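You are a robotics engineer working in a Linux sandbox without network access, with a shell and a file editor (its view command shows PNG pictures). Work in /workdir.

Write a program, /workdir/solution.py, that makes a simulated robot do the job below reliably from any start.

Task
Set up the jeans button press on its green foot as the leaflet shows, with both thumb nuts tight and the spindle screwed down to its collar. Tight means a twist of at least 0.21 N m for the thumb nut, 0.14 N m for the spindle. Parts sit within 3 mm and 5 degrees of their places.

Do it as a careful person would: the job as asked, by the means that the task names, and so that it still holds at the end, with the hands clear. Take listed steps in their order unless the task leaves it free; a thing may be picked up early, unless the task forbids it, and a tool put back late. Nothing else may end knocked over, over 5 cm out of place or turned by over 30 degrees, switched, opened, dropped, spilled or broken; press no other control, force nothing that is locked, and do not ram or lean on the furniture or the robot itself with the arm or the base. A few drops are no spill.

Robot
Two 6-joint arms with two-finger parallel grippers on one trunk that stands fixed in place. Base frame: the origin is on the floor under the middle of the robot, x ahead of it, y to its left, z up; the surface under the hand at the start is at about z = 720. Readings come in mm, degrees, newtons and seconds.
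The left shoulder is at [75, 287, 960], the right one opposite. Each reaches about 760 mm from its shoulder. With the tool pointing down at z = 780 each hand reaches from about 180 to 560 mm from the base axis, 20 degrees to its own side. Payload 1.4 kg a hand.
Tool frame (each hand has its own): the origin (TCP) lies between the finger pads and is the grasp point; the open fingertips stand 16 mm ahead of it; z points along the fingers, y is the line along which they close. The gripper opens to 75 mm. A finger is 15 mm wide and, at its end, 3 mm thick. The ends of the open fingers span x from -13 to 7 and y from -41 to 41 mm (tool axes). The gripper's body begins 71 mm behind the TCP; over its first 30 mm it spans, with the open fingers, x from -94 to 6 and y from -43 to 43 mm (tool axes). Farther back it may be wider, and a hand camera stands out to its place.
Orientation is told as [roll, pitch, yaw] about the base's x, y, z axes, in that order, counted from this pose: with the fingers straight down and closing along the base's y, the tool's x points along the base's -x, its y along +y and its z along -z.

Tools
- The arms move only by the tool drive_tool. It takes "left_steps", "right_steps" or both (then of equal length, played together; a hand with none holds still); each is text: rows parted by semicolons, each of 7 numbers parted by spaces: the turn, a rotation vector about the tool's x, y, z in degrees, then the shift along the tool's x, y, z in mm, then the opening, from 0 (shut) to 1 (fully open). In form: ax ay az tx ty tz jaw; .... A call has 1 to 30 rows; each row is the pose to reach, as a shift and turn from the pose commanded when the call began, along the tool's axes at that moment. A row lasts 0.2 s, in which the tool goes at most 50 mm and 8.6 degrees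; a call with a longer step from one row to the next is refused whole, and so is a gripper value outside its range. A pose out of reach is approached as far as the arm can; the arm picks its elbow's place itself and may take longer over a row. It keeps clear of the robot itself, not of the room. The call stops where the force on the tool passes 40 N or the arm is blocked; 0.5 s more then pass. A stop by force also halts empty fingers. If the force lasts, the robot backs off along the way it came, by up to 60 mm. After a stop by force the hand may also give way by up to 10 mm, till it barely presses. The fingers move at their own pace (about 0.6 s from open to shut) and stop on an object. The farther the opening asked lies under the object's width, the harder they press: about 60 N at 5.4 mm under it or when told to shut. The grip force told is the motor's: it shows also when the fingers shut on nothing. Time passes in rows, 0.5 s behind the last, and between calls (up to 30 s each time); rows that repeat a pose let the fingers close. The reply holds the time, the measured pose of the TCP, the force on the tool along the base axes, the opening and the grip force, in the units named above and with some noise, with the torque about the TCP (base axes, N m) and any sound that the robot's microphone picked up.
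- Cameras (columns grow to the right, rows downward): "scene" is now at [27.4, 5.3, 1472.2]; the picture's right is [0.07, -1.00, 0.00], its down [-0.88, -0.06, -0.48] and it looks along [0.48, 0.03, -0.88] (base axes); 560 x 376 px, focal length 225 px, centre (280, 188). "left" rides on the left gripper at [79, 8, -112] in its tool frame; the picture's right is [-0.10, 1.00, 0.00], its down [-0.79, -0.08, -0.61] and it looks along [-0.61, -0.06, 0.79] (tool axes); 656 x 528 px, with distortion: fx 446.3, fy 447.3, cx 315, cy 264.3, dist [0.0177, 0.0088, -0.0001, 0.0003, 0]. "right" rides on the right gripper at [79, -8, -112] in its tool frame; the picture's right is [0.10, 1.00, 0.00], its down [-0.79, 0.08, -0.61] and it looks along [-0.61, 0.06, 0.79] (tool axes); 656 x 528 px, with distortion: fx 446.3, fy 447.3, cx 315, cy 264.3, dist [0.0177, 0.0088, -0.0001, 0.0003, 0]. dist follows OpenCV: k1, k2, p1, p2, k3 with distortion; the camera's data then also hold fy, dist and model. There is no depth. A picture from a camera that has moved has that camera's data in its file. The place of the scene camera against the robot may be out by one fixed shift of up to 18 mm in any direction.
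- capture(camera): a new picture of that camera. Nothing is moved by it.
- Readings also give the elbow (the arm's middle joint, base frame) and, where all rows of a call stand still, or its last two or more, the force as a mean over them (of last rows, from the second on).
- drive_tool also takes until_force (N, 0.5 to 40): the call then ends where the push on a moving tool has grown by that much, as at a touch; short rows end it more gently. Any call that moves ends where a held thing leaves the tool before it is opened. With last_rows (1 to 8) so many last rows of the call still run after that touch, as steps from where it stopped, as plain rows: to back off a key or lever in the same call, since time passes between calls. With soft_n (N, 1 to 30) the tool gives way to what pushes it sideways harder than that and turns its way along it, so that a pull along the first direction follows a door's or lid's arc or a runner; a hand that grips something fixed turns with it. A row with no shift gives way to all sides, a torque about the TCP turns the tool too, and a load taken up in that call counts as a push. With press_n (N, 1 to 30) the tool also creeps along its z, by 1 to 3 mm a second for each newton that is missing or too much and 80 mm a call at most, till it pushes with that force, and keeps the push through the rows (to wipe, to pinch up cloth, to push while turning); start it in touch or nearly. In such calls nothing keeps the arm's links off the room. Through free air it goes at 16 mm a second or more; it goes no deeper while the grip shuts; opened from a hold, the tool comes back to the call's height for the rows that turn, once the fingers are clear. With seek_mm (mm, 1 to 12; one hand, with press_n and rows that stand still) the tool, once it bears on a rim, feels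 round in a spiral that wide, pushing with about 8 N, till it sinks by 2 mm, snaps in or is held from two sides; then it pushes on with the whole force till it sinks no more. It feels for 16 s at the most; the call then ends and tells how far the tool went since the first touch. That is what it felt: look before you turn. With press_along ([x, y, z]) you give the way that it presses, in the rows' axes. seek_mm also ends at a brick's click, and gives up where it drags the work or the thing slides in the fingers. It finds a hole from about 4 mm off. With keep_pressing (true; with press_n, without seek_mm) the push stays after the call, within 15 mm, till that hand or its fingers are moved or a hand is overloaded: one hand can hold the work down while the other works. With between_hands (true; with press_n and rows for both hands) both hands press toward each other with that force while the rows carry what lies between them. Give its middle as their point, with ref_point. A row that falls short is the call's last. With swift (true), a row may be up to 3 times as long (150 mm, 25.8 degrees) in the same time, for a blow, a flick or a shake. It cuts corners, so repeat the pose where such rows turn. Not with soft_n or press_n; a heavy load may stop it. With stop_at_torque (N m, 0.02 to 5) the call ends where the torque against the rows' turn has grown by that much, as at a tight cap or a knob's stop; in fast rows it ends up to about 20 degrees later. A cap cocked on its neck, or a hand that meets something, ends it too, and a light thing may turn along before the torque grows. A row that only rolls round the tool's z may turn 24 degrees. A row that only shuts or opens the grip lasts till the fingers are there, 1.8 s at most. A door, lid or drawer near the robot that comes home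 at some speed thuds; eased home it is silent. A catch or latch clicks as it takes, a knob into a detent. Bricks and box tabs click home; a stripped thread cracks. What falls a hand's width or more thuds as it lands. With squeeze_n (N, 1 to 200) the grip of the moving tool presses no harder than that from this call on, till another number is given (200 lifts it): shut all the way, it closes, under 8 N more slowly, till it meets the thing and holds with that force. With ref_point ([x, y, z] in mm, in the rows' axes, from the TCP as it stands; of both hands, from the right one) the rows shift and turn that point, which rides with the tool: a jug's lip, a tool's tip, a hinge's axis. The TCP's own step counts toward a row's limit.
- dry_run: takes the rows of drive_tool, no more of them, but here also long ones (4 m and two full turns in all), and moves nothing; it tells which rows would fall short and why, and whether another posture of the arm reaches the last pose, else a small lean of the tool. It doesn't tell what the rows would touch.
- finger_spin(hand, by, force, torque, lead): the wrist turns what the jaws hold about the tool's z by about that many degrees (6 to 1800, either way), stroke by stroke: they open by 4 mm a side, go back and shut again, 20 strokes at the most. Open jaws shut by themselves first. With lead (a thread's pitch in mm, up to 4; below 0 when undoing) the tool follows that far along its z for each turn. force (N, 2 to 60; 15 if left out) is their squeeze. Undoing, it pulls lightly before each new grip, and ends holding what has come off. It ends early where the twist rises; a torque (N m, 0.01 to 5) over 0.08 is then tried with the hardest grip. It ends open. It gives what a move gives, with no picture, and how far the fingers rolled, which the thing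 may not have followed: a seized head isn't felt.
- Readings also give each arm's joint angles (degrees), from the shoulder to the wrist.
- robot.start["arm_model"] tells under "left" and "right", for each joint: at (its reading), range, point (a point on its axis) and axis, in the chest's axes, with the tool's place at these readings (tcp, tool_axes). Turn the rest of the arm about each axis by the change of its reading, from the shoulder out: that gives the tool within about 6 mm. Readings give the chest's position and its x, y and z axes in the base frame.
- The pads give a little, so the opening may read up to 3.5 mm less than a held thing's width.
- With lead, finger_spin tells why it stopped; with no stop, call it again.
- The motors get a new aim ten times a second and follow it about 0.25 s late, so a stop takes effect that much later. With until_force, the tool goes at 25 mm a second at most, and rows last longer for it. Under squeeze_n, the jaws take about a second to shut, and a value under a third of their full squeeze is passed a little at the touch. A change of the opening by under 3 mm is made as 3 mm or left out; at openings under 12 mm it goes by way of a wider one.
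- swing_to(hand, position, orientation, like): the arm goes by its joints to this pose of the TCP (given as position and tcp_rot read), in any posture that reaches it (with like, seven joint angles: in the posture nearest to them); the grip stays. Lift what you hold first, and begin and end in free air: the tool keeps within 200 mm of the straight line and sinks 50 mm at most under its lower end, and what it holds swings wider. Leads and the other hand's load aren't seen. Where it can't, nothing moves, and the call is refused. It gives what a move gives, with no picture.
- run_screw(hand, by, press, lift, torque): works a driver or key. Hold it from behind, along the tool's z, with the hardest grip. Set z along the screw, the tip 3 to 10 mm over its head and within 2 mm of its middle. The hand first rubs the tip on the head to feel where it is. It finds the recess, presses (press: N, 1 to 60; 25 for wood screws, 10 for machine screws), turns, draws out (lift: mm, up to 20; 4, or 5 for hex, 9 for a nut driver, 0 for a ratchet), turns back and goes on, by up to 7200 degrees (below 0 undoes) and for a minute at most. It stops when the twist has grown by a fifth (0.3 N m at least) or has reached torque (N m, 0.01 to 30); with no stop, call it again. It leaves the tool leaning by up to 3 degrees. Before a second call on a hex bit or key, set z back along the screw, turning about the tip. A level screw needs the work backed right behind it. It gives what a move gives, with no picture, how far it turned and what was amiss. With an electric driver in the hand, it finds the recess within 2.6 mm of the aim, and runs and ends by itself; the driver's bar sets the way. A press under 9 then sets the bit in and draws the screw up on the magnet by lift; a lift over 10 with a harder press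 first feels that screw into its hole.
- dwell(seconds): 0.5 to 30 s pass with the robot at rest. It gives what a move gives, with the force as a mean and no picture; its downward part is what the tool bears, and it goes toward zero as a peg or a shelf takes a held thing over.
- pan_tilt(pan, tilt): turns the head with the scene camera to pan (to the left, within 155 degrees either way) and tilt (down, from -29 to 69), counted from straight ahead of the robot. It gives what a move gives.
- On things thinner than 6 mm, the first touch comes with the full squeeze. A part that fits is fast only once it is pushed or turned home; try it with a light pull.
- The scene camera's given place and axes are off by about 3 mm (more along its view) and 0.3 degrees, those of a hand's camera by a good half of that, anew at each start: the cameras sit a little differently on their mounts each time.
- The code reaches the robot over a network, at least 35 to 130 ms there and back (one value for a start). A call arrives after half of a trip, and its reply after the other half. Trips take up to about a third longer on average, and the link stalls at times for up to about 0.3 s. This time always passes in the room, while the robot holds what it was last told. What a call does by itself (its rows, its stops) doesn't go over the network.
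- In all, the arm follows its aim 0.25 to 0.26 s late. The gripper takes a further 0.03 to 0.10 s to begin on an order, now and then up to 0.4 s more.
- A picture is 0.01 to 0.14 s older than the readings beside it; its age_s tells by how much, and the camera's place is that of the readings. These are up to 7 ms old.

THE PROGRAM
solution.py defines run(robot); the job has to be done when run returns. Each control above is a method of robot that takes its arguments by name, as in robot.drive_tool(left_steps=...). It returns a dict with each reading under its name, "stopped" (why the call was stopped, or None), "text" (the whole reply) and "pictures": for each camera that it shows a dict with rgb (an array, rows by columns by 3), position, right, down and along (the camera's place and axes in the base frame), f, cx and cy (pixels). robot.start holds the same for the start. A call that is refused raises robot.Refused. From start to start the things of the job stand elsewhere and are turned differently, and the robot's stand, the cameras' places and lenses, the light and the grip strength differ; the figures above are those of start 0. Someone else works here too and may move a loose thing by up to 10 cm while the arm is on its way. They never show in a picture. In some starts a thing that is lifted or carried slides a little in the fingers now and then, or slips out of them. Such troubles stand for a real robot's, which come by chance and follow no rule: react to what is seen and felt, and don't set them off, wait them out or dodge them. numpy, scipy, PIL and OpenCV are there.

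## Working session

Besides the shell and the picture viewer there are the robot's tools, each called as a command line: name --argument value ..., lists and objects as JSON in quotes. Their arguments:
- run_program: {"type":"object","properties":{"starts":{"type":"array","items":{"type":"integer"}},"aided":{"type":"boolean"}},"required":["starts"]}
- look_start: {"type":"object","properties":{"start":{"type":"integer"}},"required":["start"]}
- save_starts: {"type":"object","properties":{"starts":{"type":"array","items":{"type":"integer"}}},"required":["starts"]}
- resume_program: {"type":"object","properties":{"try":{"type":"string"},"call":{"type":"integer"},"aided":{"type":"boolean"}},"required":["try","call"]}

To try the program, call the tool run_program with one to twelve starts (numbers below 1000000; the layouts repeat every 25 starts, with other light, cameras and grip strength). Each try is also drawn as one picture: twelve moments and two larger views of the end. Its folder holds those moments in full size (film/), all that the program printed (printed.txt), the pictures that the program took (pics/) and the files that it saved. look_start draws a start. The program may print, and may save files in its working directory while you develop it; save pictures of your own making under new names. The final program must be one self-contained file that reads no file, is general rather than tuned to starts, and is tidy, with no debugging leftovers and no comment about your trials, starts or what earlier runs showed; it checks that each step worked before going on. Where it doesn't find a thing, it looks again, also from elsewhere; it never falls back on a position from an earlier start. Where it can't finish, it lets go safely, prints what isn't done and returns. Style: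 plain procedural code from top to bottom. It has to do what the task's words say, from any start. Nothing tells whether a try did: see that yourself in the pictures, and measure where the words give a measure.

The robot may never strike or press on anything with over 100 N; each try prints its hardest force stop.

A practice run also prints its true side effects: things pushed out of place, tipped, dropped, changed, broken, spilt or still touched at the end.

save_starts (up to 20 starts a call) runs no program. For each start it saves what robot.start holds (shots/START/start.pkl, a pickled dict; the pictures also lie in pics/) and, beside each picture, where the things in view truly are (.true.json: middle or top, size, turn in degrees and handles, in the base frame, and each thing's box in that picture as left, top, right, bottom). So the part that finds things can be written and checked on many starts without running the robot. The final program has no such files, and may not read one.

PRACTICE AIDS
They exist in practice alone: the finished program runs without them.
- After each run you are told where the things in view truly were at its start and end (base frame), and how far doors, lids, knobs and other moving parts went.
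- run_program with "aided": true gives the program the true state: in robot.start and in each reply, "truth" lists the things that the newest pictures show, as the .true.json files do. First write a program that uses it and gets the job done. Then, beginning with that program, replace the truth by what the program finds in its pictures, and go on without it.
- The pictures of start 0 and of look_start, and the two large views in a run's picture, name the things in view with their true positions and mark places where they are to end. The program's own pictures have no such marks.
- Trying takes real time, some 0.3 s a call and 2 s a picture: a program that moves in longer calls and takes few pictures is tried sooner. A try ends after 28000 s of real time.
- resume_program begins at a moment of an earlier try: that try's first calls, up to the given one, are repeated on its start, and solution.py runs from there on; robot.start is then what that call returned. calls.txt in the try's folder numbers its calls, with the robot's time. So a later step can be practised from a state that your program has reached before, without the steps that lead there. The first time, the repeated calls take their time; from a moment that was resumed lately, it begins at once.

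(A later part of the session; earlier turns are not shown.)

```bash
cd /workdir && cat src/g_plan.py src/h_task.py
```

```text
# ---------------------------------------------------------------- choosing a grip

# width: between the fingers. tip: height of the fingertips over the part's own origin. period: the turn after
# which the same grip fits again (0: any). below: how far the part hangs under its origin. spare: opening to spare.
PARTS = {
    'die': dict(width=28, tip=3, period=0, below=13, spare=16, squeeze=200, mass=0.08),
    'sleeve': dict(width=26, tip=23, period=0, below=0, spare=18, squeeze=15, mass=0.02),
    'plate': dict(width=32, tip=0, period=180, below=12, spare=18, squeeze=200, mass=0.5),
    'bridge': dict(width=32, tip=4, period=180, below=0, spare=18, squeeze=200, mass=0.2),
    'nut': dict(width=28, tip=4.5, period=0, below=0, spare=18, squeeze=30, mass=0.07),
    'spindle': dict(width=43, tip=22, period=60, below=44, spare=22, squeeze=200, mass=0.08),
}
PAD_MIDDLE = np.array([0.0, 0.0, 8.0])


def gripper_points(gap):
    """Points on the surface of the fingers, the body, the wrist and the camera, in the tool's frame."""
    if gap not in STATE['clouds']:
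        points = []
        for z in np.linspace(16, -58, 22):
            back = np.interp(-z, [-16, -13.5, 5, 26, 42, 55], [-4, -7, -22, -40, -60, -94])
            front = np.interp(-z, [-16, -12], [4, 7])
            thick = np.interp(-z, [-16, -2, 15, 22, 36, 58], [3, 4.7, 8, 11, 18, 28])
            for x in np.linspace(back, front, int((front - back) / 5) + 2):
                across = np.linspace(0, thick, int(thick / 5) + 2 if x in (back, front) else 2)
                points += [(x, side * (gap / 2 + y), z) for side in (-1, 1) for y in across]
        points += [(x, y, -58) for x in np.arange(-94, 8, 6) for y in np.arange(-gap / 2, gap / 2, 6)]
        points += [(x, y, z) for z in (-71, -85, -101) for x in np.linspace(-94, 6, 15) for y in np.linspace(-43, 43, 13)
                   if x in (-94, 6) or abs(y) == 43]
        points += [(-44 + 36 * np.cos(a), 36 * np.sin(a), z) for z in range(-110, -210, -12) for a in np.arange(0, 6.2, 0.3)]
        points += [(x, y, -108) for x in range(0, 66, 7) for y in (-16, -8, 0, 8, 16)]
        points += [(x, y, z) for x in range(64, 104, 7) for y in range(-24, 25, 8) for z in (-102, -118, -134)]
        STATE['clouds'][gap] = np.array(points, float)
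    return STATE['clouds'][gap]


def clearance(T, gap, things):
    """The least distance between the gripper at T and the things, or the table beyond the fingertips."""
    local = gripper_points(round(gap))
    points = apply(T, local)
    low, tall = (distances[tuple(cells(points).T)] for distances in STATE['surroundings'])
    least = min(points[local[:, 2] < -40, 2].min() - TABLE - 4, np.maximum(low, points[:, 2] - TABLE - 45).min(), tall.min() - 8)
    for model, place in things:
        top = place[2, 3] + max(p['z'][1] for p in model)
        near = points[(points[:, 2] < top + 12) & (np.hypot(*(points[:, :2] - place[:2, 3]).T) < 130)]
        if len(near):
            near = apply(inv(place), near)
            for p in model:
                if p['kind'] != 'hole':
                    beside = np.hypot(*np.maximum(np.abs(near[:, :2] - p['at']) - p['core'], 0).T) - p['radius']
                    least = min(least, np.maximum(beside, near[:, 2] - p['z'][1]).min())
    return least


def grip_pose(name, place, yaw, tilt):
    """The tool's pose that holds the upright part at place."""
    R = aim(yaw, tilt)
    depth = -min((R @ [4, 0, 16])[2], (R @ [7, 0, 12])[2])
    return pose(R, [*(place[:3, 3] - R @ PAD_MIDDLE)[:2], place[2, 3] + PARTS[name]['tip'] + depth])


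def grip_yaws(name, place):
    return yaw_of(place) + np.arange(0, 360, PARTS[name]['period'] or 10)


def ease(hand, T, rise, gap, things):
    """Rates a tool pose, with the way up from it: 0 where it can't be used, 1 where all is roomy."""
    spare = min(room(hand, T), room(hand, flat(z=rise) @ T))
    if spare <= 0:
        return 0.0
    return float(ramp(spare, -8, 24) * ramp(clearance(T, gap, things), 0.5, 7))


def best_yaw(hand, name, place, tilt, rise, gap, things):
    """The easiest way to hold a part at place with this tilt: (ease, yaw)."""
    rated = []
    for yaw in grip_yaws(name, place):
        off = abs(wrap(yaw - heading(hand, place[:3, 3])))
        rated.append((ease(hand, grip_pose(name, place, yaw, tilt), rise, gap, things) * (1 - off / 600), yaw))
    return max(rated)


def stroke_range(hand, name, place, tilt, rise, things):
    """The widest range of yaws through which the hand can turn a part at place: (from, to), clockwise."""
    gap = PARTS[name]['width'] + 14
    best, start = (0, 0), None
    for yaw in heading(hand, place[:3, 3]) + np.arange(110, -111, -10):
        if ease(hand, grip_pose(name, place, yaw, tilt), rise, gap, things) < 0.12:
            start = None
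        else:
            start = yaw if start is None else start
            best = max(best, (start, yaw), key=lambda r: r[0] - r[1])
    return best


def plan_grip(name, place, seat, rise, hands=tuple(SIDE)):
    """The best way to take a part from place to seat: its hand, tilt and yaws; None if there is none."""
    part = PARTS[name]
    press, others = press_things(), loose_things(but=place)
    best = dict(ease=0.0)
    for hand in hands:
        for tilt in range(5, 56, 5):
            taking, yaw = best_yaw(hand, name, place, tilt, part['below'] + 30, part['width'] + part['spare'], press + others)
            if taking <= best['ease']:
                continue
            if name in ('nut', 'spindle'):
                seat_yaw, last = stroke_range(hand, name, seat, tilt, rise, press + others)
                putting = ramp(seat_yaw - last, 20, 200)
            else:
                putting, seat_yaw = best_yaw(hand, name, flat(z=3) @ seat, tilt, rise, part['width'] + 5, press + others)
            total = taking * putting * (1 - abs(tilt - 15) / 120)
            if total > best['ease']:
                best = dict(ease=total, hand=hand, tilt=tilt, yaw=yaw, seat_yaw=seat_yaw)
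    return best if best['ease'] else None


def viewpoint(hand, point, yaw, tilt, z):
    """A tool pose at height z from which the camera sees point just beyond the fingertips."""
    R = aim(yaw, tilt)
    seat = STATE['mount'][hand]
    ray, eye = R @ seat[:3, :3] @ [0, -0.22, 1], R @ seat[:3, 3]
    return pose(R, point - eye + ray * (z + eye[2] - point[2]) / ray[2])


def best_viewpoint(hand, point, yaw, tilt, z):
    """The viewpoint within reach that is nearest to this yaw and tilt."""
    ahead = heading(hand, point)
    options = [(abs(wrap(y - yaw)) + 2 * abs(t - tilt), y, t) for y in [yaw, *(ahead + np.arange(-90, 91, 15))]
               for t in range(0, 45, 5)]
    for _, y, t in sorted(options):
        T = viewpoint(hand, point, y, t, z)
        if room(hand, T) > 8 and np.hypot(*apply(T, [79, 0, -112])[:2]) > 190 and clearance(T, FULL_GAP, []) > 12:
            return T
    return None


# ---------------------------------------------------------------- what stands where

KIT = {'bridge': 1, 'sleeve': 2, 'nut': 2, 'full block': 1, 'plate on rest': 1}


def press_things():
    """The foot and the parts that are on it, as (model, place)."""
    foot = foot_place()
    return [(MODELS['foot'], foot)] + [(MODELS[name], foot @ seat) for name, seat in STATE['fitted']]


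def loose_things(but=None):
    return [(MODELS[name], place) for _, name, place in STATE['loose'] if but is None or apart(place, but) > 15
            or name.endswith('block')]


def head_view():
    view = prepare(STATE['robot'].capture(camera='scene')['pictures']['scene'])
    view['camera'] = STATE['head shift'] @ view['camera']
    keep('scene', view)  #D
    return view


def best_kit(seen):
    """The likeliest sightings of the parts that are not yet on the press."""
    seen = [s for s in seen if np.abs(apply(inv(foot_place()), s[2][:3, 3])[:2] / [100, 60]).max() > 1]
    fitted = [name for name, _ in STATE['fitted']]
    return [s for name, count in KIT.items() for s in [s for s in seen if s[1] == name][:count - fitted.count(name)]]


def survey():
    """Parks both hands and notes the loose things that the head camera sees."""
    for hand in SIDE:
        park(hand)
    STATE['loose'] = best_kit(sightings(head_view()))
    say('survey', [(n, round(l, 2), T[:2, 3].round()) for l, n, T in STATE['loose']])  #D


def see_foot(hand, first):
    """Measures the foot with the hand's camera and adds that to the calibration."""
    view = look(hand)
    _, place = search(view, MODELS['foot'], foot_place(), 120 if first else 40, (-6, 0, 6) if first else (0,), 4)
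    found = fit(view, MODELS['foot'], place, [30, 30, 30, 8, 8, 8], reaches=(20, 14, 10, 6, 4, 3, 2))
    say('  foot', hand, round(found['share'], 2), found['good'], untwist(inv(foot_place()) @ found['place']))  #D
    if found['share'] < 0.5 or found['good'] < 80:
        return False
    STATE['foot views'].append((hand, view['joints'] - STATE['errors'][OFFSETS[hand]],
                                inv(view['camera']) @ found['place'], found['info']))
    solve_errors()
    return True


def calibrate(hand):
    """Looks at the foot from several sides."""
    good = 0
    for swing, tilt, rise in ((0, 15, 30), (-35, 35, 0), (-75, 10, 0), (-20, 0, 20), (35, 35, 0), (75, 10, 0), (0, 25, 60),
                              (-50, 20, 60), (50, 20, 60)):
        middle = apply(foot_place(), [0, 0, 25])
        T = best_viewpoint(hand, middle, heading(hand, middle) + swing, tilt, CLEAR_Z + rise)
        if T is not None and good < 6:
            travel(hand, T, FULL_GAP)
            good += see_foot(hand, good == 0)
    park(hand)
    return good >= 3


def find_foot():
    for hand in SIDE:
        park(hand)
    STATE['reply'] = STATE['robot'].pan_tilt(pan=0, tilt=58)
    view = head_view()
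    seen = sightings(view)
    STATE['foot'] = [place for _, name, place in seen if name == 'foot'][0]
    kit = [(MODELS['foot'], STATE['foot'])] + [(MODELS[name], place) for _, name, place in best_kit(seen)]
    STATE['surroundings'] = map_surroundings(view, kit)
    for hand in SIDE:
        calibrate(hand)
    STATE['head shift'] = flat(*(foot_place()[:2, 3] - STATE['foot'][:2, 3]))
    view['camera'] = STATE['head shift'] @ view['camera']
    STATE['surroundings'] = map_surroundings(view, [(model, STATE['head shift'] @ place) for model, place in kit])
    say('errors', STATE['errors'], 'foot', foot_place()[:3, 3])  #D


# ---------------------------------------------------------------- taking a part

def holder(name):
    """What the part is seen as while it waits: that model's name, and the part's place in it."""
    return {'die': ('full block', flat(DIE_X, 0, BLOCK_TOP)), 'spindle': ('block with spindle', flat(SPINDLE_X, 0, COLLAR_Z, 30)),
            'plate': ('plate on rest', flat(z=REST_TOP))}.get(name, (name, flat()))


def hiding(view, place, things):
    """The mask of the view, widened by the things that stand between the camera and place."""
    hidden = view['hidden'].copy()
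    eye = view['camera']
    for model, where in things:
        if apart(where, place) > 40 and apart(where, eye) < apart(place, eye) and apply(inv(eye), where[:3, 3])[2] > 90:
            hidden |= grown(silhouette(view, model, where), 3)
    return hidden


def locate(view, name, expected, span):
    """The place of a thing that stands on the table near where it is expected, or None."""
    model, is_round = MODELS[name], name in ('sleeve', 'nut')
    likeness, start = search(view, model, expected, span, (0,) if is_round else (-8, -4, 0, 4, 8), 2 if is_round else 4)
    hidden = hiding(view, start, press_things() + loose_things(but=expected))
    found = fit(view, model, start, [8, 8, 2.5, 0.3, 0.3, 0.01 if is_round else 5], reaches=(12, 8, 6, 4, 3, 2), hidden=hidden)
    say('  locate', name, round(likeness, 2), round(found['share'], 2), found['good'], found['place'][:3, 3], untwist(inv(expected) @ found['place']))  #D
    return found['place'] if likeness > 0.5 and found['share'] > 0.4 and found['good'] > 25 else None


def in_hand(view, name, held, sigma):
    """Measures how the part lies in the tool's frame, also after it has slid. Returns None if it is gone."""
    place = view['tool'] @ held
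    hidden = view['hidden'].copy()
    for post in (foot_place() @ flat(side * POST_X) for side in (-1, 1)):
        if 20 < apart(post, place) and apart(post, view['camera']) < apart(place, view['camera']):
            hidden |= grown(silhouette(view, POST, post), 5) * (apply(inv(view['camera']), apply(post, [0, 0, 110]))[2] > 25)
    turning = sigma * (0.7 if PARTS[name]['period'] else 0.01)
    best = fit(view, MODELS[name], place, [sigma] * 3 + [0.7 * sigma] * 2 + [turning], reaches=(8, 6, 4, 3, 2), hidden=hidden)
    if best['share'] < 0.6:
        for drop, pivot in ((3, 0), (7, 0), (11, 0), (15, 0), (0, 6), (0, -6), (7, 6), (7, -6), (0, 14), (0, -14)):
            start = flat(z=-drop) @ view['tool'] @ twist([0, 0, 0, 0, pivot, 0]) @ held
            found = fit(view, MODELS[name], start, [3, 3, 3, 3, 3, turning], reaches=(12, 8, 6, 4, 3, 2), hidden=hidden)
            if found['good'] > 1.15 * best['good'] + 5:
                best = found
    now = inv(view['tool']) @ best['place']
    say('  in hand', name, round(best['share'], 2), best['good'], untwist(inv(held) @ now), 'y', now[1, 3].round(1))  #D
    return now


def take(name, seat, rise):
    """Picks the part up. Returns the plan, with the part's pose in the tool's frame."""
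    part = PARTS[name]
    seen_as, inside = holder(name)
    survey()
    places = [T for _, n, T in STATE['loose'] if n == seen_as or 'block' in n and 'block' in seen_as]
    plans = [(plan_grip(name, T @ inside, seat, rise), T) for T in places]
    plan, place = max(((p, T) for p, T in plans if p), key=lambda pair: pair[0]['ease'])
    say('plan', name, plan)  #D
    hand, gap = plan['hand'], part['width'] + part['spare']
    travel(hand, best_viewpoint(hand, apply(place, [0, 0, 15]), plan['yaw'], 5, CLEAR_Z), FULL_GAP)
    place = locate(look(hand), seen_as, place, 60)
    plan = plan_grip(name, place @ inside, seat, rise, [hand])
    grip = grip_pose(name, place @ inside, plan['yaw'], plan['tilt'])
    travel(hand, raised(hand, grip, grip[2, 3] + 42))
    view = look(hand)
    place = locate(view, seen_as, place, 24) @ inside
    if part['period']:
        plan['yaw'] = yaw_of(place) + part['period'] * round((plan['yaw'] - yaw_of(place)) / part['period'])
    grip = grip_pose(name, place, plan['yaw'], plan['tilt'])
    move(hand, flat(z=22) @ grip, gap)
    come_down(hand, grip, PAD_MIDDLE, 1.2)
    set_fingers(hand, 0, part['squeeze'])
    held = inv(tool(hand)) @ place
    say('  gripped', gap_of(hand), STATE['reply'][hand + '_gripper_force'], untwist(inv(grip) @ tool(hand)))  #D
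    STATE['load'][hand] = part['mass']
    move(hand, flat(z=part['below'] + 22) @ tool(hand), step=8)
    plan['held'] = in_hand(look(hand), name, held, 2)
    STATE['plan'] = plan  #D
    return plan


# ---------------------------------------------------------------- putting a part on the press

def covers(name, seat):
    return [dict(p, kind='cover') for p in moved(MODELS[name], seat[0, 3], seat[2, 3]) if p['kind'] != 'hole']


def see_press(view, plan, sigma):
    """Measures where the foot shows in this view, past the held part."""
    name, foot = plan['name'], plan['foot']
    model = MODELS['foot'] + [p for fitted, seat in STATE['fitted'] for p in covers(fitted, seat)]
    place = view['tool'] @ plan['held']
    shadow = grown(silhouette(view, MODELS[name], place), 4)
    top = (inv(foot) @ place)[2, 3] + MODELS[name][0]['z'][1]
    if name in ('plate', 'sleeve') and top < STUD_TOP - 4:
        for side in (-1, 1):
            shadow &= ~grown(silhouette(view, [rod(side * POST_X, 4, top + 3, STUD_TOP, 'steel')], foot), 5)
    found = fit(view, model, foot, [sigma] * 3 + [0.12, 0.12, 0.15], reaches=(8, 6, 4, 3, 2), hidden=view['hidden'] | shadow)
    say('  press', round(found['share'], 2), found['good'], untwist(inv(foot) @ found['place']))  #D
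    plan['foot'] = found['place']


def holding_at(plan):
    """The tool's pose with which the held part is on its seat."""
    seat, held = plan['foot'] @ plan['seat'], plan['held']
    period = PARTS[plan['name']]['period'] if plan['name'] != 'spindle' else 0
    turn_by = plan['seat_yaw'] - yaw_of(seat @ inv(held))
    return seat @ flat(yaw=period * round(turn_by / period) if period else turn_by) @ inv(held)


def rise_of(plan):
    """How high the held part is over its seat."""
    return (inv(plan['foot'] @ plan['seat']) @ tool(plan['hand']) @ plan['held'])[2, 3]


def measure(plan, sigma):
    view = look(plan['hand'])
    plan['held'] = in_hand(view, plan['name'], plan['held'], 1)
    see_press(view, plan, sigma)


def bring(plan, rise):
    """Carries the part to a place over its seat from which the hand's camera sees the posts."""
    part = PARTS[plan['name']]
    plan['foot'] = foot_place()
    over = flat(z=rise + 14) @ holding_at(plan)
    aside = 34 * SIDE[plan['hand']] * (plan['name'] in ('plate', 'bridge'))
    travel(plan['hand'], flat(*(aside * over[:2, 1])) @ over, z=CLEAR_Z + part['below'] + part['tip'])
    measure(plan, 2)


def line_up(plan, rise, offset=(0, 0)):
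    """Holds the part at rise over its seat, in line with it. Returns that pose of the tool."""
    hand = plan['hand']
    for _ in range(3):
        tip = apply(plan['held'], [0, 0, -PARTS[plan['name']]['below']])
        come_down(hand, flat(*offset, rise) @ holding_at(plan), tip, 0.7, 3)
        measure(plan, 0.7)
        goal = flat(*offset, rise) @ holding_at(plan)
        say('   lined', apply(tool(hand), tip) - apply(goal, tip))  #D
        if miss(hand, goal, tip) < 0.9:
            break


def sink(plan, rise):
    """Goes straight down toward rise over the seat, in short steps. Returns whether the way was free."""
    hand, command, start = plan['hand'], STATE['command'][plan['hand']], rise_of(plan)
    count = int(np.ceil((start - rise) / 5))
    for depth in (start - rise) * np.arange(1, count + 1) / count:
        if drive(hand, line(STATE['command'][hand], flat(z=-depth) @ command, 2.5)) or rise_of(plan) > start - depth + 4.5:
            say('  blocked at', rise_of(plan), 'behind', rise_of(plan) - start + depth, (tool(hand) @ plan['held'])[:2, 3] - (plan['foot'] @ plan['seat'])[:2, 3], STATE['reply'][hand + '_wrist_force'])  #D
            return False
    say('  sunk', rise_of(plan), (tool(hand) @ plan['held'])[:2, 3] - (plan['foot'] @ plan['seat'])[:2, 3], STATE['reply'][hand + '_wrist_force'])  #D
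    return True


PROBES = [(0, 0), (0, 0)] + [(r * np.cos(a), r * np.sin(a)) for r in (1.3, 2.4) for a in np.radians([0, 144, 288, 72, 216])]


def put_on(name, seat, rims):
    """Puts a part on its seat. Rims are the heights over the seat at which it has to find a hole or a post."""
    plan = dict(take(name, foot_place() @ seat, rims[0] + 5), name=name, seat=seat)
    STATE['plan'] = plan  #D
    hand, part = plan['hand'], PARTS[name]
    bring(plan, rims[0] + 4)
    for rim in rims:
        for offset in PROBES:
            line_up(plan, rim + 4, offset)
            if sink(plan, rim - 11) or rise_of(plan) < rim - 6:
                break
    sink(plan, -7)
    STATE['load'][hand] = 0.0
    follow(hand, [tool(hand)])
    set_fingers(hand, part['width'] + 5)
    move(hand, flat(z=25) @ tool(hand), step=10)
    STATE['fitted'].append((name, seat))
    look(hand)  #D
    say('  TRUE', truth(name))  #D


def start_state(robot):
    STATE.clear()
    STATE.update({'robot': robot, 'reply': robot.start, 'errors': np.zeros(28), 'foot views': [], 'head shift': flat(),
                  'adrift': set(SIDE), 're-aimed': set(), 'clouds': {}, 'fitted': [], 'loose': []})
    STATE['command'] = {hand: read_pose(hand) for hand in SIDE}
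    STATE['mount'] = {hand: inv(read_pose(hand)) @ camera_pose(robot.start['pictures'][hand]) for hand in SIDE}
    STATE['gap'] = {hand: FULL_GAP for hand in SIDE}
    STATE['load'] = {hand: 0.0 for hand in SIDE}
    STATE['bias'] = {hand: np.zeros(6) for hand in SIDE}


def run(robot):
    start_state(robot)
    find_foot()
    put_on('die', flat(z=FOOT_TOP), (13,))
    for x in (-POST_X, POST_X):
        put_on('sleeve', flat(x, 0, FOOT_TOP), (98, 70))
    put_on('plate', flat(z=FOOT_TOP + 36), (62, 34))
    put_on('bridge', flat(z=POST_TOP), (28,))
    survey()
```

```bash
cd /workdir && cat src/b_models.py src/c_vision.py
```

```text
# ---------------------------------------------------------------- shapes of the parts

def prism(x, half_x, half_y, radius, z0, z1, colour, kind='solid', lobes=0.0):
    """An upright prism with rounded corners. Its kind is 'solid', 'hole' or 'cover' (edges unused)."""
    core = np.array([half_x - radius, half_y - radius], float)
    count = int(np.clip(round(radius * 1.1), 2, 18))
    bow = (np.arange(count) + 0.5) / count * np.pi / 2
    bow = np.c_[np.cos(bow), np.sin(bow)]
    rim, out = [], []
    for quarter in range(4):
        a, b = core if quarter % 2 == 0 else core[::-1]
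        n = int(round(b / 1.6))
        side = np.c_[np.full(n, a + radius), ((np.arange(n) + 0.5) / max(n, 1) * 2 - 1) * b]
        R = about(2, 90 * quarter)[:2, :2]
        rim.append(np.r_[side, [a, b] + radius * bow] @ R.T)
        out.append(np.r_[np.tile([1.0, 0.0], (n, 1)), bow] @ R.T)
    rim, out = np.vstack(rim), np.vstack(out)
    if lobes:
        rim = rim - out * lobes * (1 - np.cos(6 * np.arctan2(rim[:, 1:], rim[:, :1]))) / 2
        out = (np.roll(rim, -1, 0) - np.roll(rim, 1, 0))[:, ::-1] * [1, -1]
        out /= np.linalg.norm(out, axis=1, keepdims=True)
    return dict(at=np.array([x, 0.0]), core=core, radius=radius, z=(z0, z1), colour=colour, kind=kind,
                rim=rim + [x, 0], out=out, lobes=lobes)


def rod(x, radius, z0, z1, colour, kind='solid', lobes=0.0):
    return prism(x, radius, radius, radius, z0, z1, colour, kind, lobes)


def moved(model, x, z, yaw=0):
    """The model shifted, with its lobes turned by yaw."""
    R = about(2, yaw)[:2, :2]
    model = [dict(p, rim=p['rim'] @ R.T, out=p['out'] @ R.T) if p['lobes'] else p for p in model]
    return [dict(p, at=p['at'] + [x, 0], rim=p['rim'] + [x, 0], z=(p['z'][0] + z, p['z'][1] + z)) for p in model]


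POST_X, FOOT_TOP, POST_TOP, STUD_TOP = 52.0, 22.0, 92.0, 120.0
DIE_X, SPINDLE_X, BLOCK_TOP, COLLAR_Z, REST_TOP = -45.0, 40.0, 36.0, 49.0, 22.0
MODELS = {
    'foot': [prism(0, 79.8, 39.85, 8.1, 0.6, 21.7, 'green'), prism(0, 103.6, 15.6, 2, 0.6, 6.3, 'green'),
             rod(0, 9.4, 0, 21.7, 'black', 'hole')]
            + [rod(s * POST_X, 6.95, 21.7, 91.2, 'steel') for s in (-1, 1)]
            + [rod(s * POST_X, 3.9, 91.2, 119.6, 'steel') for s in (-1, 1)],
    'die': [rod(0, 13.8, 0.3, 13.4, 'black'), rod(0, 7.9, -13, 0, 'black')],
    'sleeve': [rod(0, 12.8, 0.3, 35.8, 'red'), rod(0, 7.5, 0, 35.8, 'black', 'hole')],
    'plate': [prism(0, 67.85, 15.85, 5.9, 0.3, 13.8, 'steel'), rod(0, 9, -12, 0, 'black', 'cover')]
             + [rod(s * POST_X, 8.5, 0, 14, 'steel', 'hole') for s in (-1, 1)],
    'bridge': [prism(0, 67.9, 15.9, 6.3, 0.3, 18, 'green'), rod(0, 13.8, 18, 25.6, 'brass'),
               rod(0, 6.3, 0, 25.6, 'black', 'hole')] + [rod(s * POST_X, 4.6, 0, 18, 'black', 'hole') for s in (-1, 1)],
    'nut': [rod(0, 13.55, 5.5, 15.6, 'brass'), rod(0, 10, 0, 5.5, 'brass', 'cover'), rod(0, 4.15, 0, 15.9, 'black', 'hole')],
    'spindle': [rod(0, 5.9, -45, 0, 'steel'), rod(0, 10.85, 0, 5, 'steel'), rod(0, 6.9, 5, 22.5, 'steel'),
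                rod(0, 24.35, 22.5, 37.6, 'black', lobes=4.1)],
    'block': [prism(0, 84.8, 24.8, 3.9, 0.5, 35.7, 'wood')],
    'rest': [prism(0, 59.8, 24.8, 1, 0.3, 5.2, 'wood')] + [prism(s * 30, 5.8, 22.6, 1, 5.2, 21.8, 'wood') for s in (-1, 1)],
}
POST = moved(MODELS['foot'][4::2], -POST_X, 0)
MODELS['block with spindle'] = MODELS['block'] + moved(MODELS['spindle'], SPINDLE_X, COLLAR_Z, 30)
MODELS['full block'] = MODELS['block with spindle'] + moved(MODELS['die'][:1], DIE_X, BLOCK_TOP)
MODELS['plate on rest'] = MODELS['rest'] + moved(MODELS['plate'], 0, REST_TOP)

# Top and side colours, in a picture where the table is 170.
PAINT = {'green': ((58, 104, 76), (40, 76, 54)), 'red': ((140, 42, 42), (112, 26, 26)),
         'brass': ((185, 138, 50), (135, 98, 36)), 'wood': ((165, 122, 78), (122, 86, 52)),
         'steel': ((108, 108, 110), (100, 100, 100)), 'black': ((56, 56, 58), (36, 36, 38))}


# ---------------------------------------------------------------- pictures

FINGER_FRONT = np.array([(7, 0, -70), (7, 0, 12), (4, 0, 16), (4, 3, 16), (7, 3.5, 12), (7, 4.7, 2),
                         (7, 8, -15), (7, 11, -22), (7, 18, -36), (7, 36, -70)], float)
FINGER_PAD = np.array([(7, 0, -70), (7, 0, 12), (4, 0, 16), (-4, 0, 16), (-7, 0, 13.5), (-22.5, 0, -5),
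                       (-76, 0, -70)], float)
FACES = np.r_[[(np.cos(a), np.sin(a), 0) for a in np.arange(24) * np.pi / 12], [(0, 0, 1), (0, 0, -1)]]
FAR_RIM, NEAR_RIM, BOTTOM_RIM, OUTLINE, HOLE_RIM = range(5)
EDGE_WEIGHT = np.array([1, 0.6, 0.7, 1, 0.8])


def ramp(x, zero, one):
    return np.clip((x - zero) / (one - zero), 0, 1)


def camera_pose(picture):
    U, _, V = np.linalg.svd(np.array([picture['right'], picture['down'], picture['along']]).T)
    return pose(U @ V, picture['position'])


def prepare(picture):
    """A view: the picture balanced on the table's white, its colour maps and its lens."""
    rgb = cv2.GaussianBlur(picture['rgb'].astype(np.float32), (0, 0), 0.7)
    pixels = rgb[::4, ::4].reshape(-1, 3)
    top = pixels.max(1)
    pale = (pixels.min(1) > 0.7 * top) & (top > 70) & (top < 250)
    white = np.median(pixels[pale], 0) if pale.sum() > 200 else np.full(3, 170.0)
    rgb = rgb * (170 / white).astype(np.float32)
    r, g, b = cv2.split(cv2.GaussianBlur(rgb, (0, 0), 0.6))
    level = np.maximum(np.maximum(r, g), b) + 10
    warm = ramp((r - b) / level, 0.18, 0.35) * ramp(g / (r + 1), 0.42, 0.55)
    tint = dict(green=ramp((g - np.maximum(r, 0.85 * b)) / level, 0.07, 0.25), brass=warm, wood=warm,
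                red=ramp((r - 1.6 * np.maximum(g, b)) / level, 0.1, 0.35), dark=ramp(level, 200, 20),
                black=ramp(level, 110, 70) * ramp(np.abs(r - g) + np.abs(g - b), 30, 15))
    tint['steel'] = 1 - np.clip(tint['green'] + tint['red'] + warm, 0, 1)
    return dict(rgb=rgb, tint=tint, hidden=np.zeros(r.shape, np.uint8), camera=camera_pose(picture),
                f=np.array([picture['f'], picture.get('fy', picture['f'])]),
                centre=np.array([picture['cx'], picture['cy']]), dist=np.array(picture.get('dist', np.zeros(5)), float))


def project(view, points):
    """Pixels of points given in the camera's frame."""
    x = points[:, :2] / np.maximum(points[:, 2:], 5)
    r2 = np.minimum((x * x).sum(1, keepdims=True), 2)
    k1, k2, p1, p2, k3 = view['dist']
    x = x * (1 + r2 * (k1 + r2 * (k2 + r2 * k3))) + 2 * x[:, :1] * x[:, 1:] * [p1, p2] + (r2 + 2 * x * x) * [p2, p1]
    return x * view['f'] + view['centre']


def onto_level(view, pixel, z):
    """Where the ray through a pixel meets the height z."""
    x = np.asarray(pixel, float)
    guess = (x - view['centre']) / view['f']
    for _ in range(3):
        guess = guess + (x - project(view, np.array([[*guess * 100, 100]]))[0]) / view['f']
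    ray, eye = view['camera'][:3, :3] @ [*guess, 1], view['camera'][:3, 3]
    return eye + ray * (z - eye[2]) / min(ray[2], -0.05)


def fill(image, pixels, value=1):
    cv2.fillPoly(image, [np.round(np.clip(pixels, -5000, 5000) * 16).astype(np.int32)], value, shift=4)


def finger_mask(view, mount, gap):
    """The part of a hand camera's picture that the gripper covers."""
    mask = np.zeros_like(view['hidden'])
    for side in (-1, 1):
        for face in (FINGER_FRONT, FINGER_PAD):
            fill(mask, project(view, apply(inv(mount), (face + [0, gap / 2, 0]) * [1, side, 1])))
    a, b = project(view, apply(inv(mount), [(-35, -60, -48), (-35, 60, -48)]))
    way = (b - a) / np.linalg.norm(b - a) * 1000
    fill(mask, np.array([a - way, b + way, b + way + [0, 2000], a - way + [0, 2000]]))
    return mask


def outlines(view, model, T):
    """For each prism from the lowest up: itself, the pixels of its top rim and those of its outline."""
    for p in sorted(model, key=lambda p: (p['z'][1], p['kind'] == 'hole')):
        low, top = (project(view, apply(T, np.c_[p['rim'], np.full(len(p['rim']), z)])) for z in p['z'])
        both = top if p['kind'] == 'hole' else np.r_[low, top]
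        yield p, top, cv2.convexHull(both.astype(np.float32))[:, 0]


def silhouette(view, model, place):
    mask = np.zeros_like(view['hidden'])
    for _, _, outline in outlines(view, model, inv(view['camera']) @ place):
        fill(mask, outline)
    return mask


def grown(mask, pixels):
    return cv2.dilate(mask, cv2.getStructuringElement(cv2.MORPH_ELLIPSE, (2 * pixels + 1, 2 * pixels + 1)))


def features(rgb):
    """Colour and darkness, all zero on the bare table."""
    r, g, b = cv2.split(rgb)
    total = r + g + b + 45
    return cv2.merge([3 * (r - g) / total, 2 * (g - b) / total, 0.7 * np.clip(1 - total / 555, 0, 1)])


def search(view, model, place, span, yaws=(0,), shrink=2):
    """Slides a painted model over the picture. Returns the best likeness (1 is perfect) and that place."""
    best = (0.0, place)
    if 'features' not in view:
        seen = (view['hidden'] == 0).astype(np.float32)
        view['features'] = np.dstack([features(view['rgb']) * seen[..., None], seen])
    height, width = view['hidden'].shape
    for yaw in yaws:
        turned = place @ flat(yaw=yaw)
        T = inv(view['camera']) @ turned
        shapes = list(outlines(view, model, T))
        pixels = np.vstack([outline for _, _, outline in shapes])
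        band = 3 * shrink
        low = np.maximum(np.floor(pixels.min(0)) - band, -span).astype(int)
        size = (np.minimum(pixels.max(0) + band, [width + span, height + span]) - low).astype(int) // shrink + 1
        if T[2, 3] < 40 or size.min() < 4:
            continue
        canvas = np.full((3 * size[1], 3 * size[0], 4), (170, 170, 170, 0), np.float32)
        for p, top, outline in shapes:
            for face, colour in zip((outline, top), PAINT[p['colour']][::-1]):
                fill(canvas, (face - low + 0.5) * 3 / shrink - 0.5, (*colour, 1))
        canvas = cv2.GaussianBlur(cv2.resize(canvas, tuple(size), interpolation=cv2.INTER_AREA), (0, 0), 1.0 / shrink)
        wanted = features(canvas[..., :3].copy())
        near = grown((canvas[..., 3] > 0.3).astype(np.uint8), 3).astype(np.float32)
        steps = span // shrink
        corner = np.float32([[1, 0, steps * shrink - low[0]], [0, 1, steps * shrink - low[1]]])
        patch = cv2.warpAffine(view['features'], corner, tuple((size + 2 * steps) * shrink))
        patch = cv2.resize(patch, tuple(size + 2 * steps), interpolation=cv2.INTER_AREA)
        there, energy = patch[..., :3].copy(), (wanted ** 2).sum(2)
        likeness = 2 * cv2.matchTemplate(there, wanted, cv2.TM_CCORR) / (
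            cv2.matchTemplate((there ** 2).sum(2), near, cv2.TM_CCORR)
            + cv2.matchTemplate(0.15 + 0.85 * patch[..., 3], energy, cv2.TM_CCORR) + 1e-3)
        row, column = np.unravel_index(likeness.argmax(), likeness.shape)
        if likeness[row, column] > best[0]:
            middle = apply(turned, [0, 0, np.mean(model[0]['z'])])
            pixel = project(view, apply(inv(view['camera']), [middle]))[0] + (np.array([column, row]) - steps) * shrink
            best = (float(likeness[row, column]), flat(*(onto_level(view, pixel, middle[2]) - middle)) @ turned)
    return best


def edges(model, eye):
    """Points on the edges that show from eye, with their tangents, outward ways, prisms and roles."""
    found = []

    def add(points, tangent, outward, index, role):
        n = len(points)
        found.append(np.c_[points, np.broadcast_to(tangent, (n, 3)), np.broadcast_to(outward, (n, 3)),
                           np.full(n, index), np.broadcast_to(role, n)])

    for index, p in enumerate(model):
        z0, z1 = p['z']
        rim = np.c_[p['rim'], np.full(len(p['rim']), z1)]
        out = np.c_[p['out'], np.zeros(len(rim))]
        along = np.cross([0, 0, 1], out)
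        facing = ((eye - rim) * out).sum(1) > 0
        if p['kind'] == 'hole':
            add(rim, along, -out, index, HOLE_RIM)
        if p['kind'] != 'solid':
            continue
        add(rim, along, out, index, np.where(facing, NEAR_RIM, FAR_RIM))
        add(rim[facing] - [0, 0, z1 - z0], along[facing], out[facing], index, BOTTOM_RIM)
        middle = p['at'] - eye[:2]
        if p['lobes'] or np.linalg.norm(np.maximum(np.abs(middle) - p['core'], 0)) < p['radius'] + 1:
            continue
        corners = middle + p['core'] * [(1, 1), (-1, 1), (-1, -1), (1, -1)]
        ahead = np.arctan2(middle[1], middle[0])
        bearing = wrap(np.arctan2(corners[:, 1], corners[:, 0]) - ahead, 2 * np.pi)
        half = np.arcsin(np.minimum(p['radius'] / np.hypot(*corners.T), 1))
        count = max(2, int((z1 - z0) / 2))
        heights = z0 + (z1 - z0) * (np.arange(count) + 0.5) / count
        for side in (-1, 1):
            k = np.argmax(side * bearing + half)
            angle = ahead + bearing[k] + side * (half[k] + np.pi / 2)
            way = np.array([np.cos(angle), np.sin(angle), 0])
            line = np.c_[np.tile(eye[:2] + corners[k] + p['radius'] * way[:2], (count, 1)), heights]
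            add(line, [0, 0, 1], way, index, OUTLINE)
    found = np.vstack(found)
    start, way = found[:, :3] @ FACES.T, (eye - found[:, :3]) @ FACES.T
    way[np.abs(way) < 1e-9] = 1e-9
    shows = np.ones(len(found), bool)
    for index, p in enumerate(model):
        if p['kind'] != 'hole':
            sides = FACES[:24, :2] @ p['at'] + np.abs(FACES[:24, :2]) @ p['core'] + p['radius']
            t = (np.r_[sides, p['z'][1] - 0.2, -p['z'][0] - 0.2] - start) / way
            misses = np.where(way < 0, t, 0).max(1).clip(0) >= np.where(way > 0, t, 1).min(1)
            shows &= misses | (found[:, 9] == index)
    found = found[shows]
    return found[:, :3], found[:, 3:6], found[:, 6:9], found[:, 9].astype(int), found[:, 10].astype(int)


def sample(image, pixels):
    return cv2.remap(image, pixels.astype(np.float32), None, cv2.INTER_LINEAR, borderMode=cv2.BORDER_REPLICATE)


def match_edges(view, model, T, reach, hidden):
    """Looks across each edge of the model for the picture's edge, up to reach pixels away."""
    points, tangents, outward, index, role = edges(model, inv(T)[:3, 3])
    pixels = project(view, apply(T, points))
    shows = ((pixels > 4) & (pixels < np.array(hidden.shape[::-1]) - 5)).all(1)
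    shows[shows] = hidden[tuple(np.round(pixels[shows, ::-1]).astype(int).T)] == 0
    if shows.sum() < 8:
        return None
    points, tangents, outward, index, role, pixels = (a[shows] for a in (points, tangents, outward, index, role, pixels))
    along = project(view, apply(T, points + 0.2 * tangents)) - pixels
    along /= np.linalg.norm(along, axis=1, keepdims=True) + 1e-9
    normal = np.c_[-along[:, 1], along[:, 0]]
    normal[((project(view, apply(T, points + 0.2 * outward)) - pixels) * normal).sum(1) < 0] *= -1
    steps = np.arange(-2 * reach - 6, 2 * reach + 7) * 0.5
    grid = pixels[:, None] + steps[None, :, None] * normal[:, None]
    profile = sum(sample(view['rgb'], grid + k * along[:, None]) for k in (-1.2, 0, 1.2)) / 3
    slope = np.linalg.norm(profile[:, 7:-5] - profile[:, 5:-7], axis=2)
    contrast = slope / ((profile[:, 7:-5] + profile[:, 5:-7]).mean(2) / 2 + 30)
    likely = np.ones_like(slope)
    for i in np.unique(index):
        p, mine = model[i], index == i
        dark_hole = p['kind'] == 'hole' and p['colour'] == 'black'
        tint = sample(view['tint']['dark' if dark_hole else p['colour']], grid[mine])
        inside, outside = tint[:, 1:-11], tint[:, 11:-1]
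        if dark_hole:
            likely[mine] = np.clip(0.15 + 4 * (outside - inside), 0.1, 1)
        elif p['colour'] == 'steel':
            likely[mine] = np.clip(0.6 + inside - outside, 0.1, 1)
        else:
            likely[mine] = np.where(role[mine, None] == NEAR_RIM, 0.7 * np.minimum(inside, outside),
                                    np.clip(1.75 * inside - 1.5 * outside, 0, 1))
    peak = np.zeros_like(slope, bool)
    peak[:, 1:-1] = (slope[:, 1:-1] >= slope[:, :-2]) & (slope[:, 1:-1] > slope[:, 2:])
    steps = steps[6:-6]
    score = peak * likely * contrast / (contrast + 0.12) * np.exp(-0.5 * (steps / (0.8 * reach)) ** 2)
    score *= sample(hidden, grid[:, 6:-6]) == 0
    rows, best = np.arange(len(score)), score.argmax(1).clip(1, len(steps) - 2)
    before, at, after = (slope[rows, best + k] for k in (-1, 0, 1))
    shift = steps[best] + 0.25 * np.clip((before - after) / np.minimum(before - 2 * at + after, -1e-6), -1, 1)
    weight = np.where(score[rows, best] > 0.08, np.minimum(score[rows, best] / 0.5, 1), 0) * EDGE_WEIGHT[role]
    return dict(points=points, normal=normal, pixels=pixels + shift[:, None] * normal, weight=weight, index=index)


def edge_errors(view, T, match):
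    """How far each matched edge lies from the model's, and how that changes with the model's pose."""
    points = apply(T, match['points'])
    scaled = match['normal'] * view['f']
    z = points[:, 2:]
    slope = np.c_[scaled / z, -(scaled * points[:, :2]).sum(1, keepdims=True) / z ** 2] @ T[:3, :3]
    errors = ((match['pixels'] - project(view, points)) * match['normal']).sum(1)
    return errors, np.c_[slope, np.radians(np.cross(match['points'], slope))]


def fit(view, model, expected, sigma, start=None, reaches=(10, 6, 4, 3, 2), hidden=None):
    """The place at which the model's edges lie on the picture's. Sigma tells how sure the expected place is."""
    hidden = view['hidden'] if hidden is None else hidden
    prior = np.diag(1 / np.square(np.array(sigma, float)))
    T0 = inv(view['camera']) @ expected
    T = T0 if start is None else inv(view['camera']) @ start
    for reach in reaches:
        match = match_edges(view, model, T, reach, hidden)
        if match is None:
            return dict(place=expected, good=0, share=0.0)
        for scale in (0.6, 0.35, 0.25):
            errors, J = edge_errors(view, T, match)
            weight = match['weight'] / (1 + (errors / max(scale * reach, 0.5)) ** 2) ** 2 / max(1, 0.1 * reach ** 2)
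            info = J.T @ (J * weight[:, None])
            T = T @ twist(np.linalg.solve(info + prior, J.T @ (weight * errors) - prior @ untwist(inv(T0) @ T)))
    good = (np.abs(edge_errors(view, T, match)[0]) < 1) & (match['weight'] > 0)
    view.setdefault('drawn', []).append((T, match, good))  #D
    return dict(place=view['camera'] @ T, info=info, good=int(good.sum()), share=good.mean())
```

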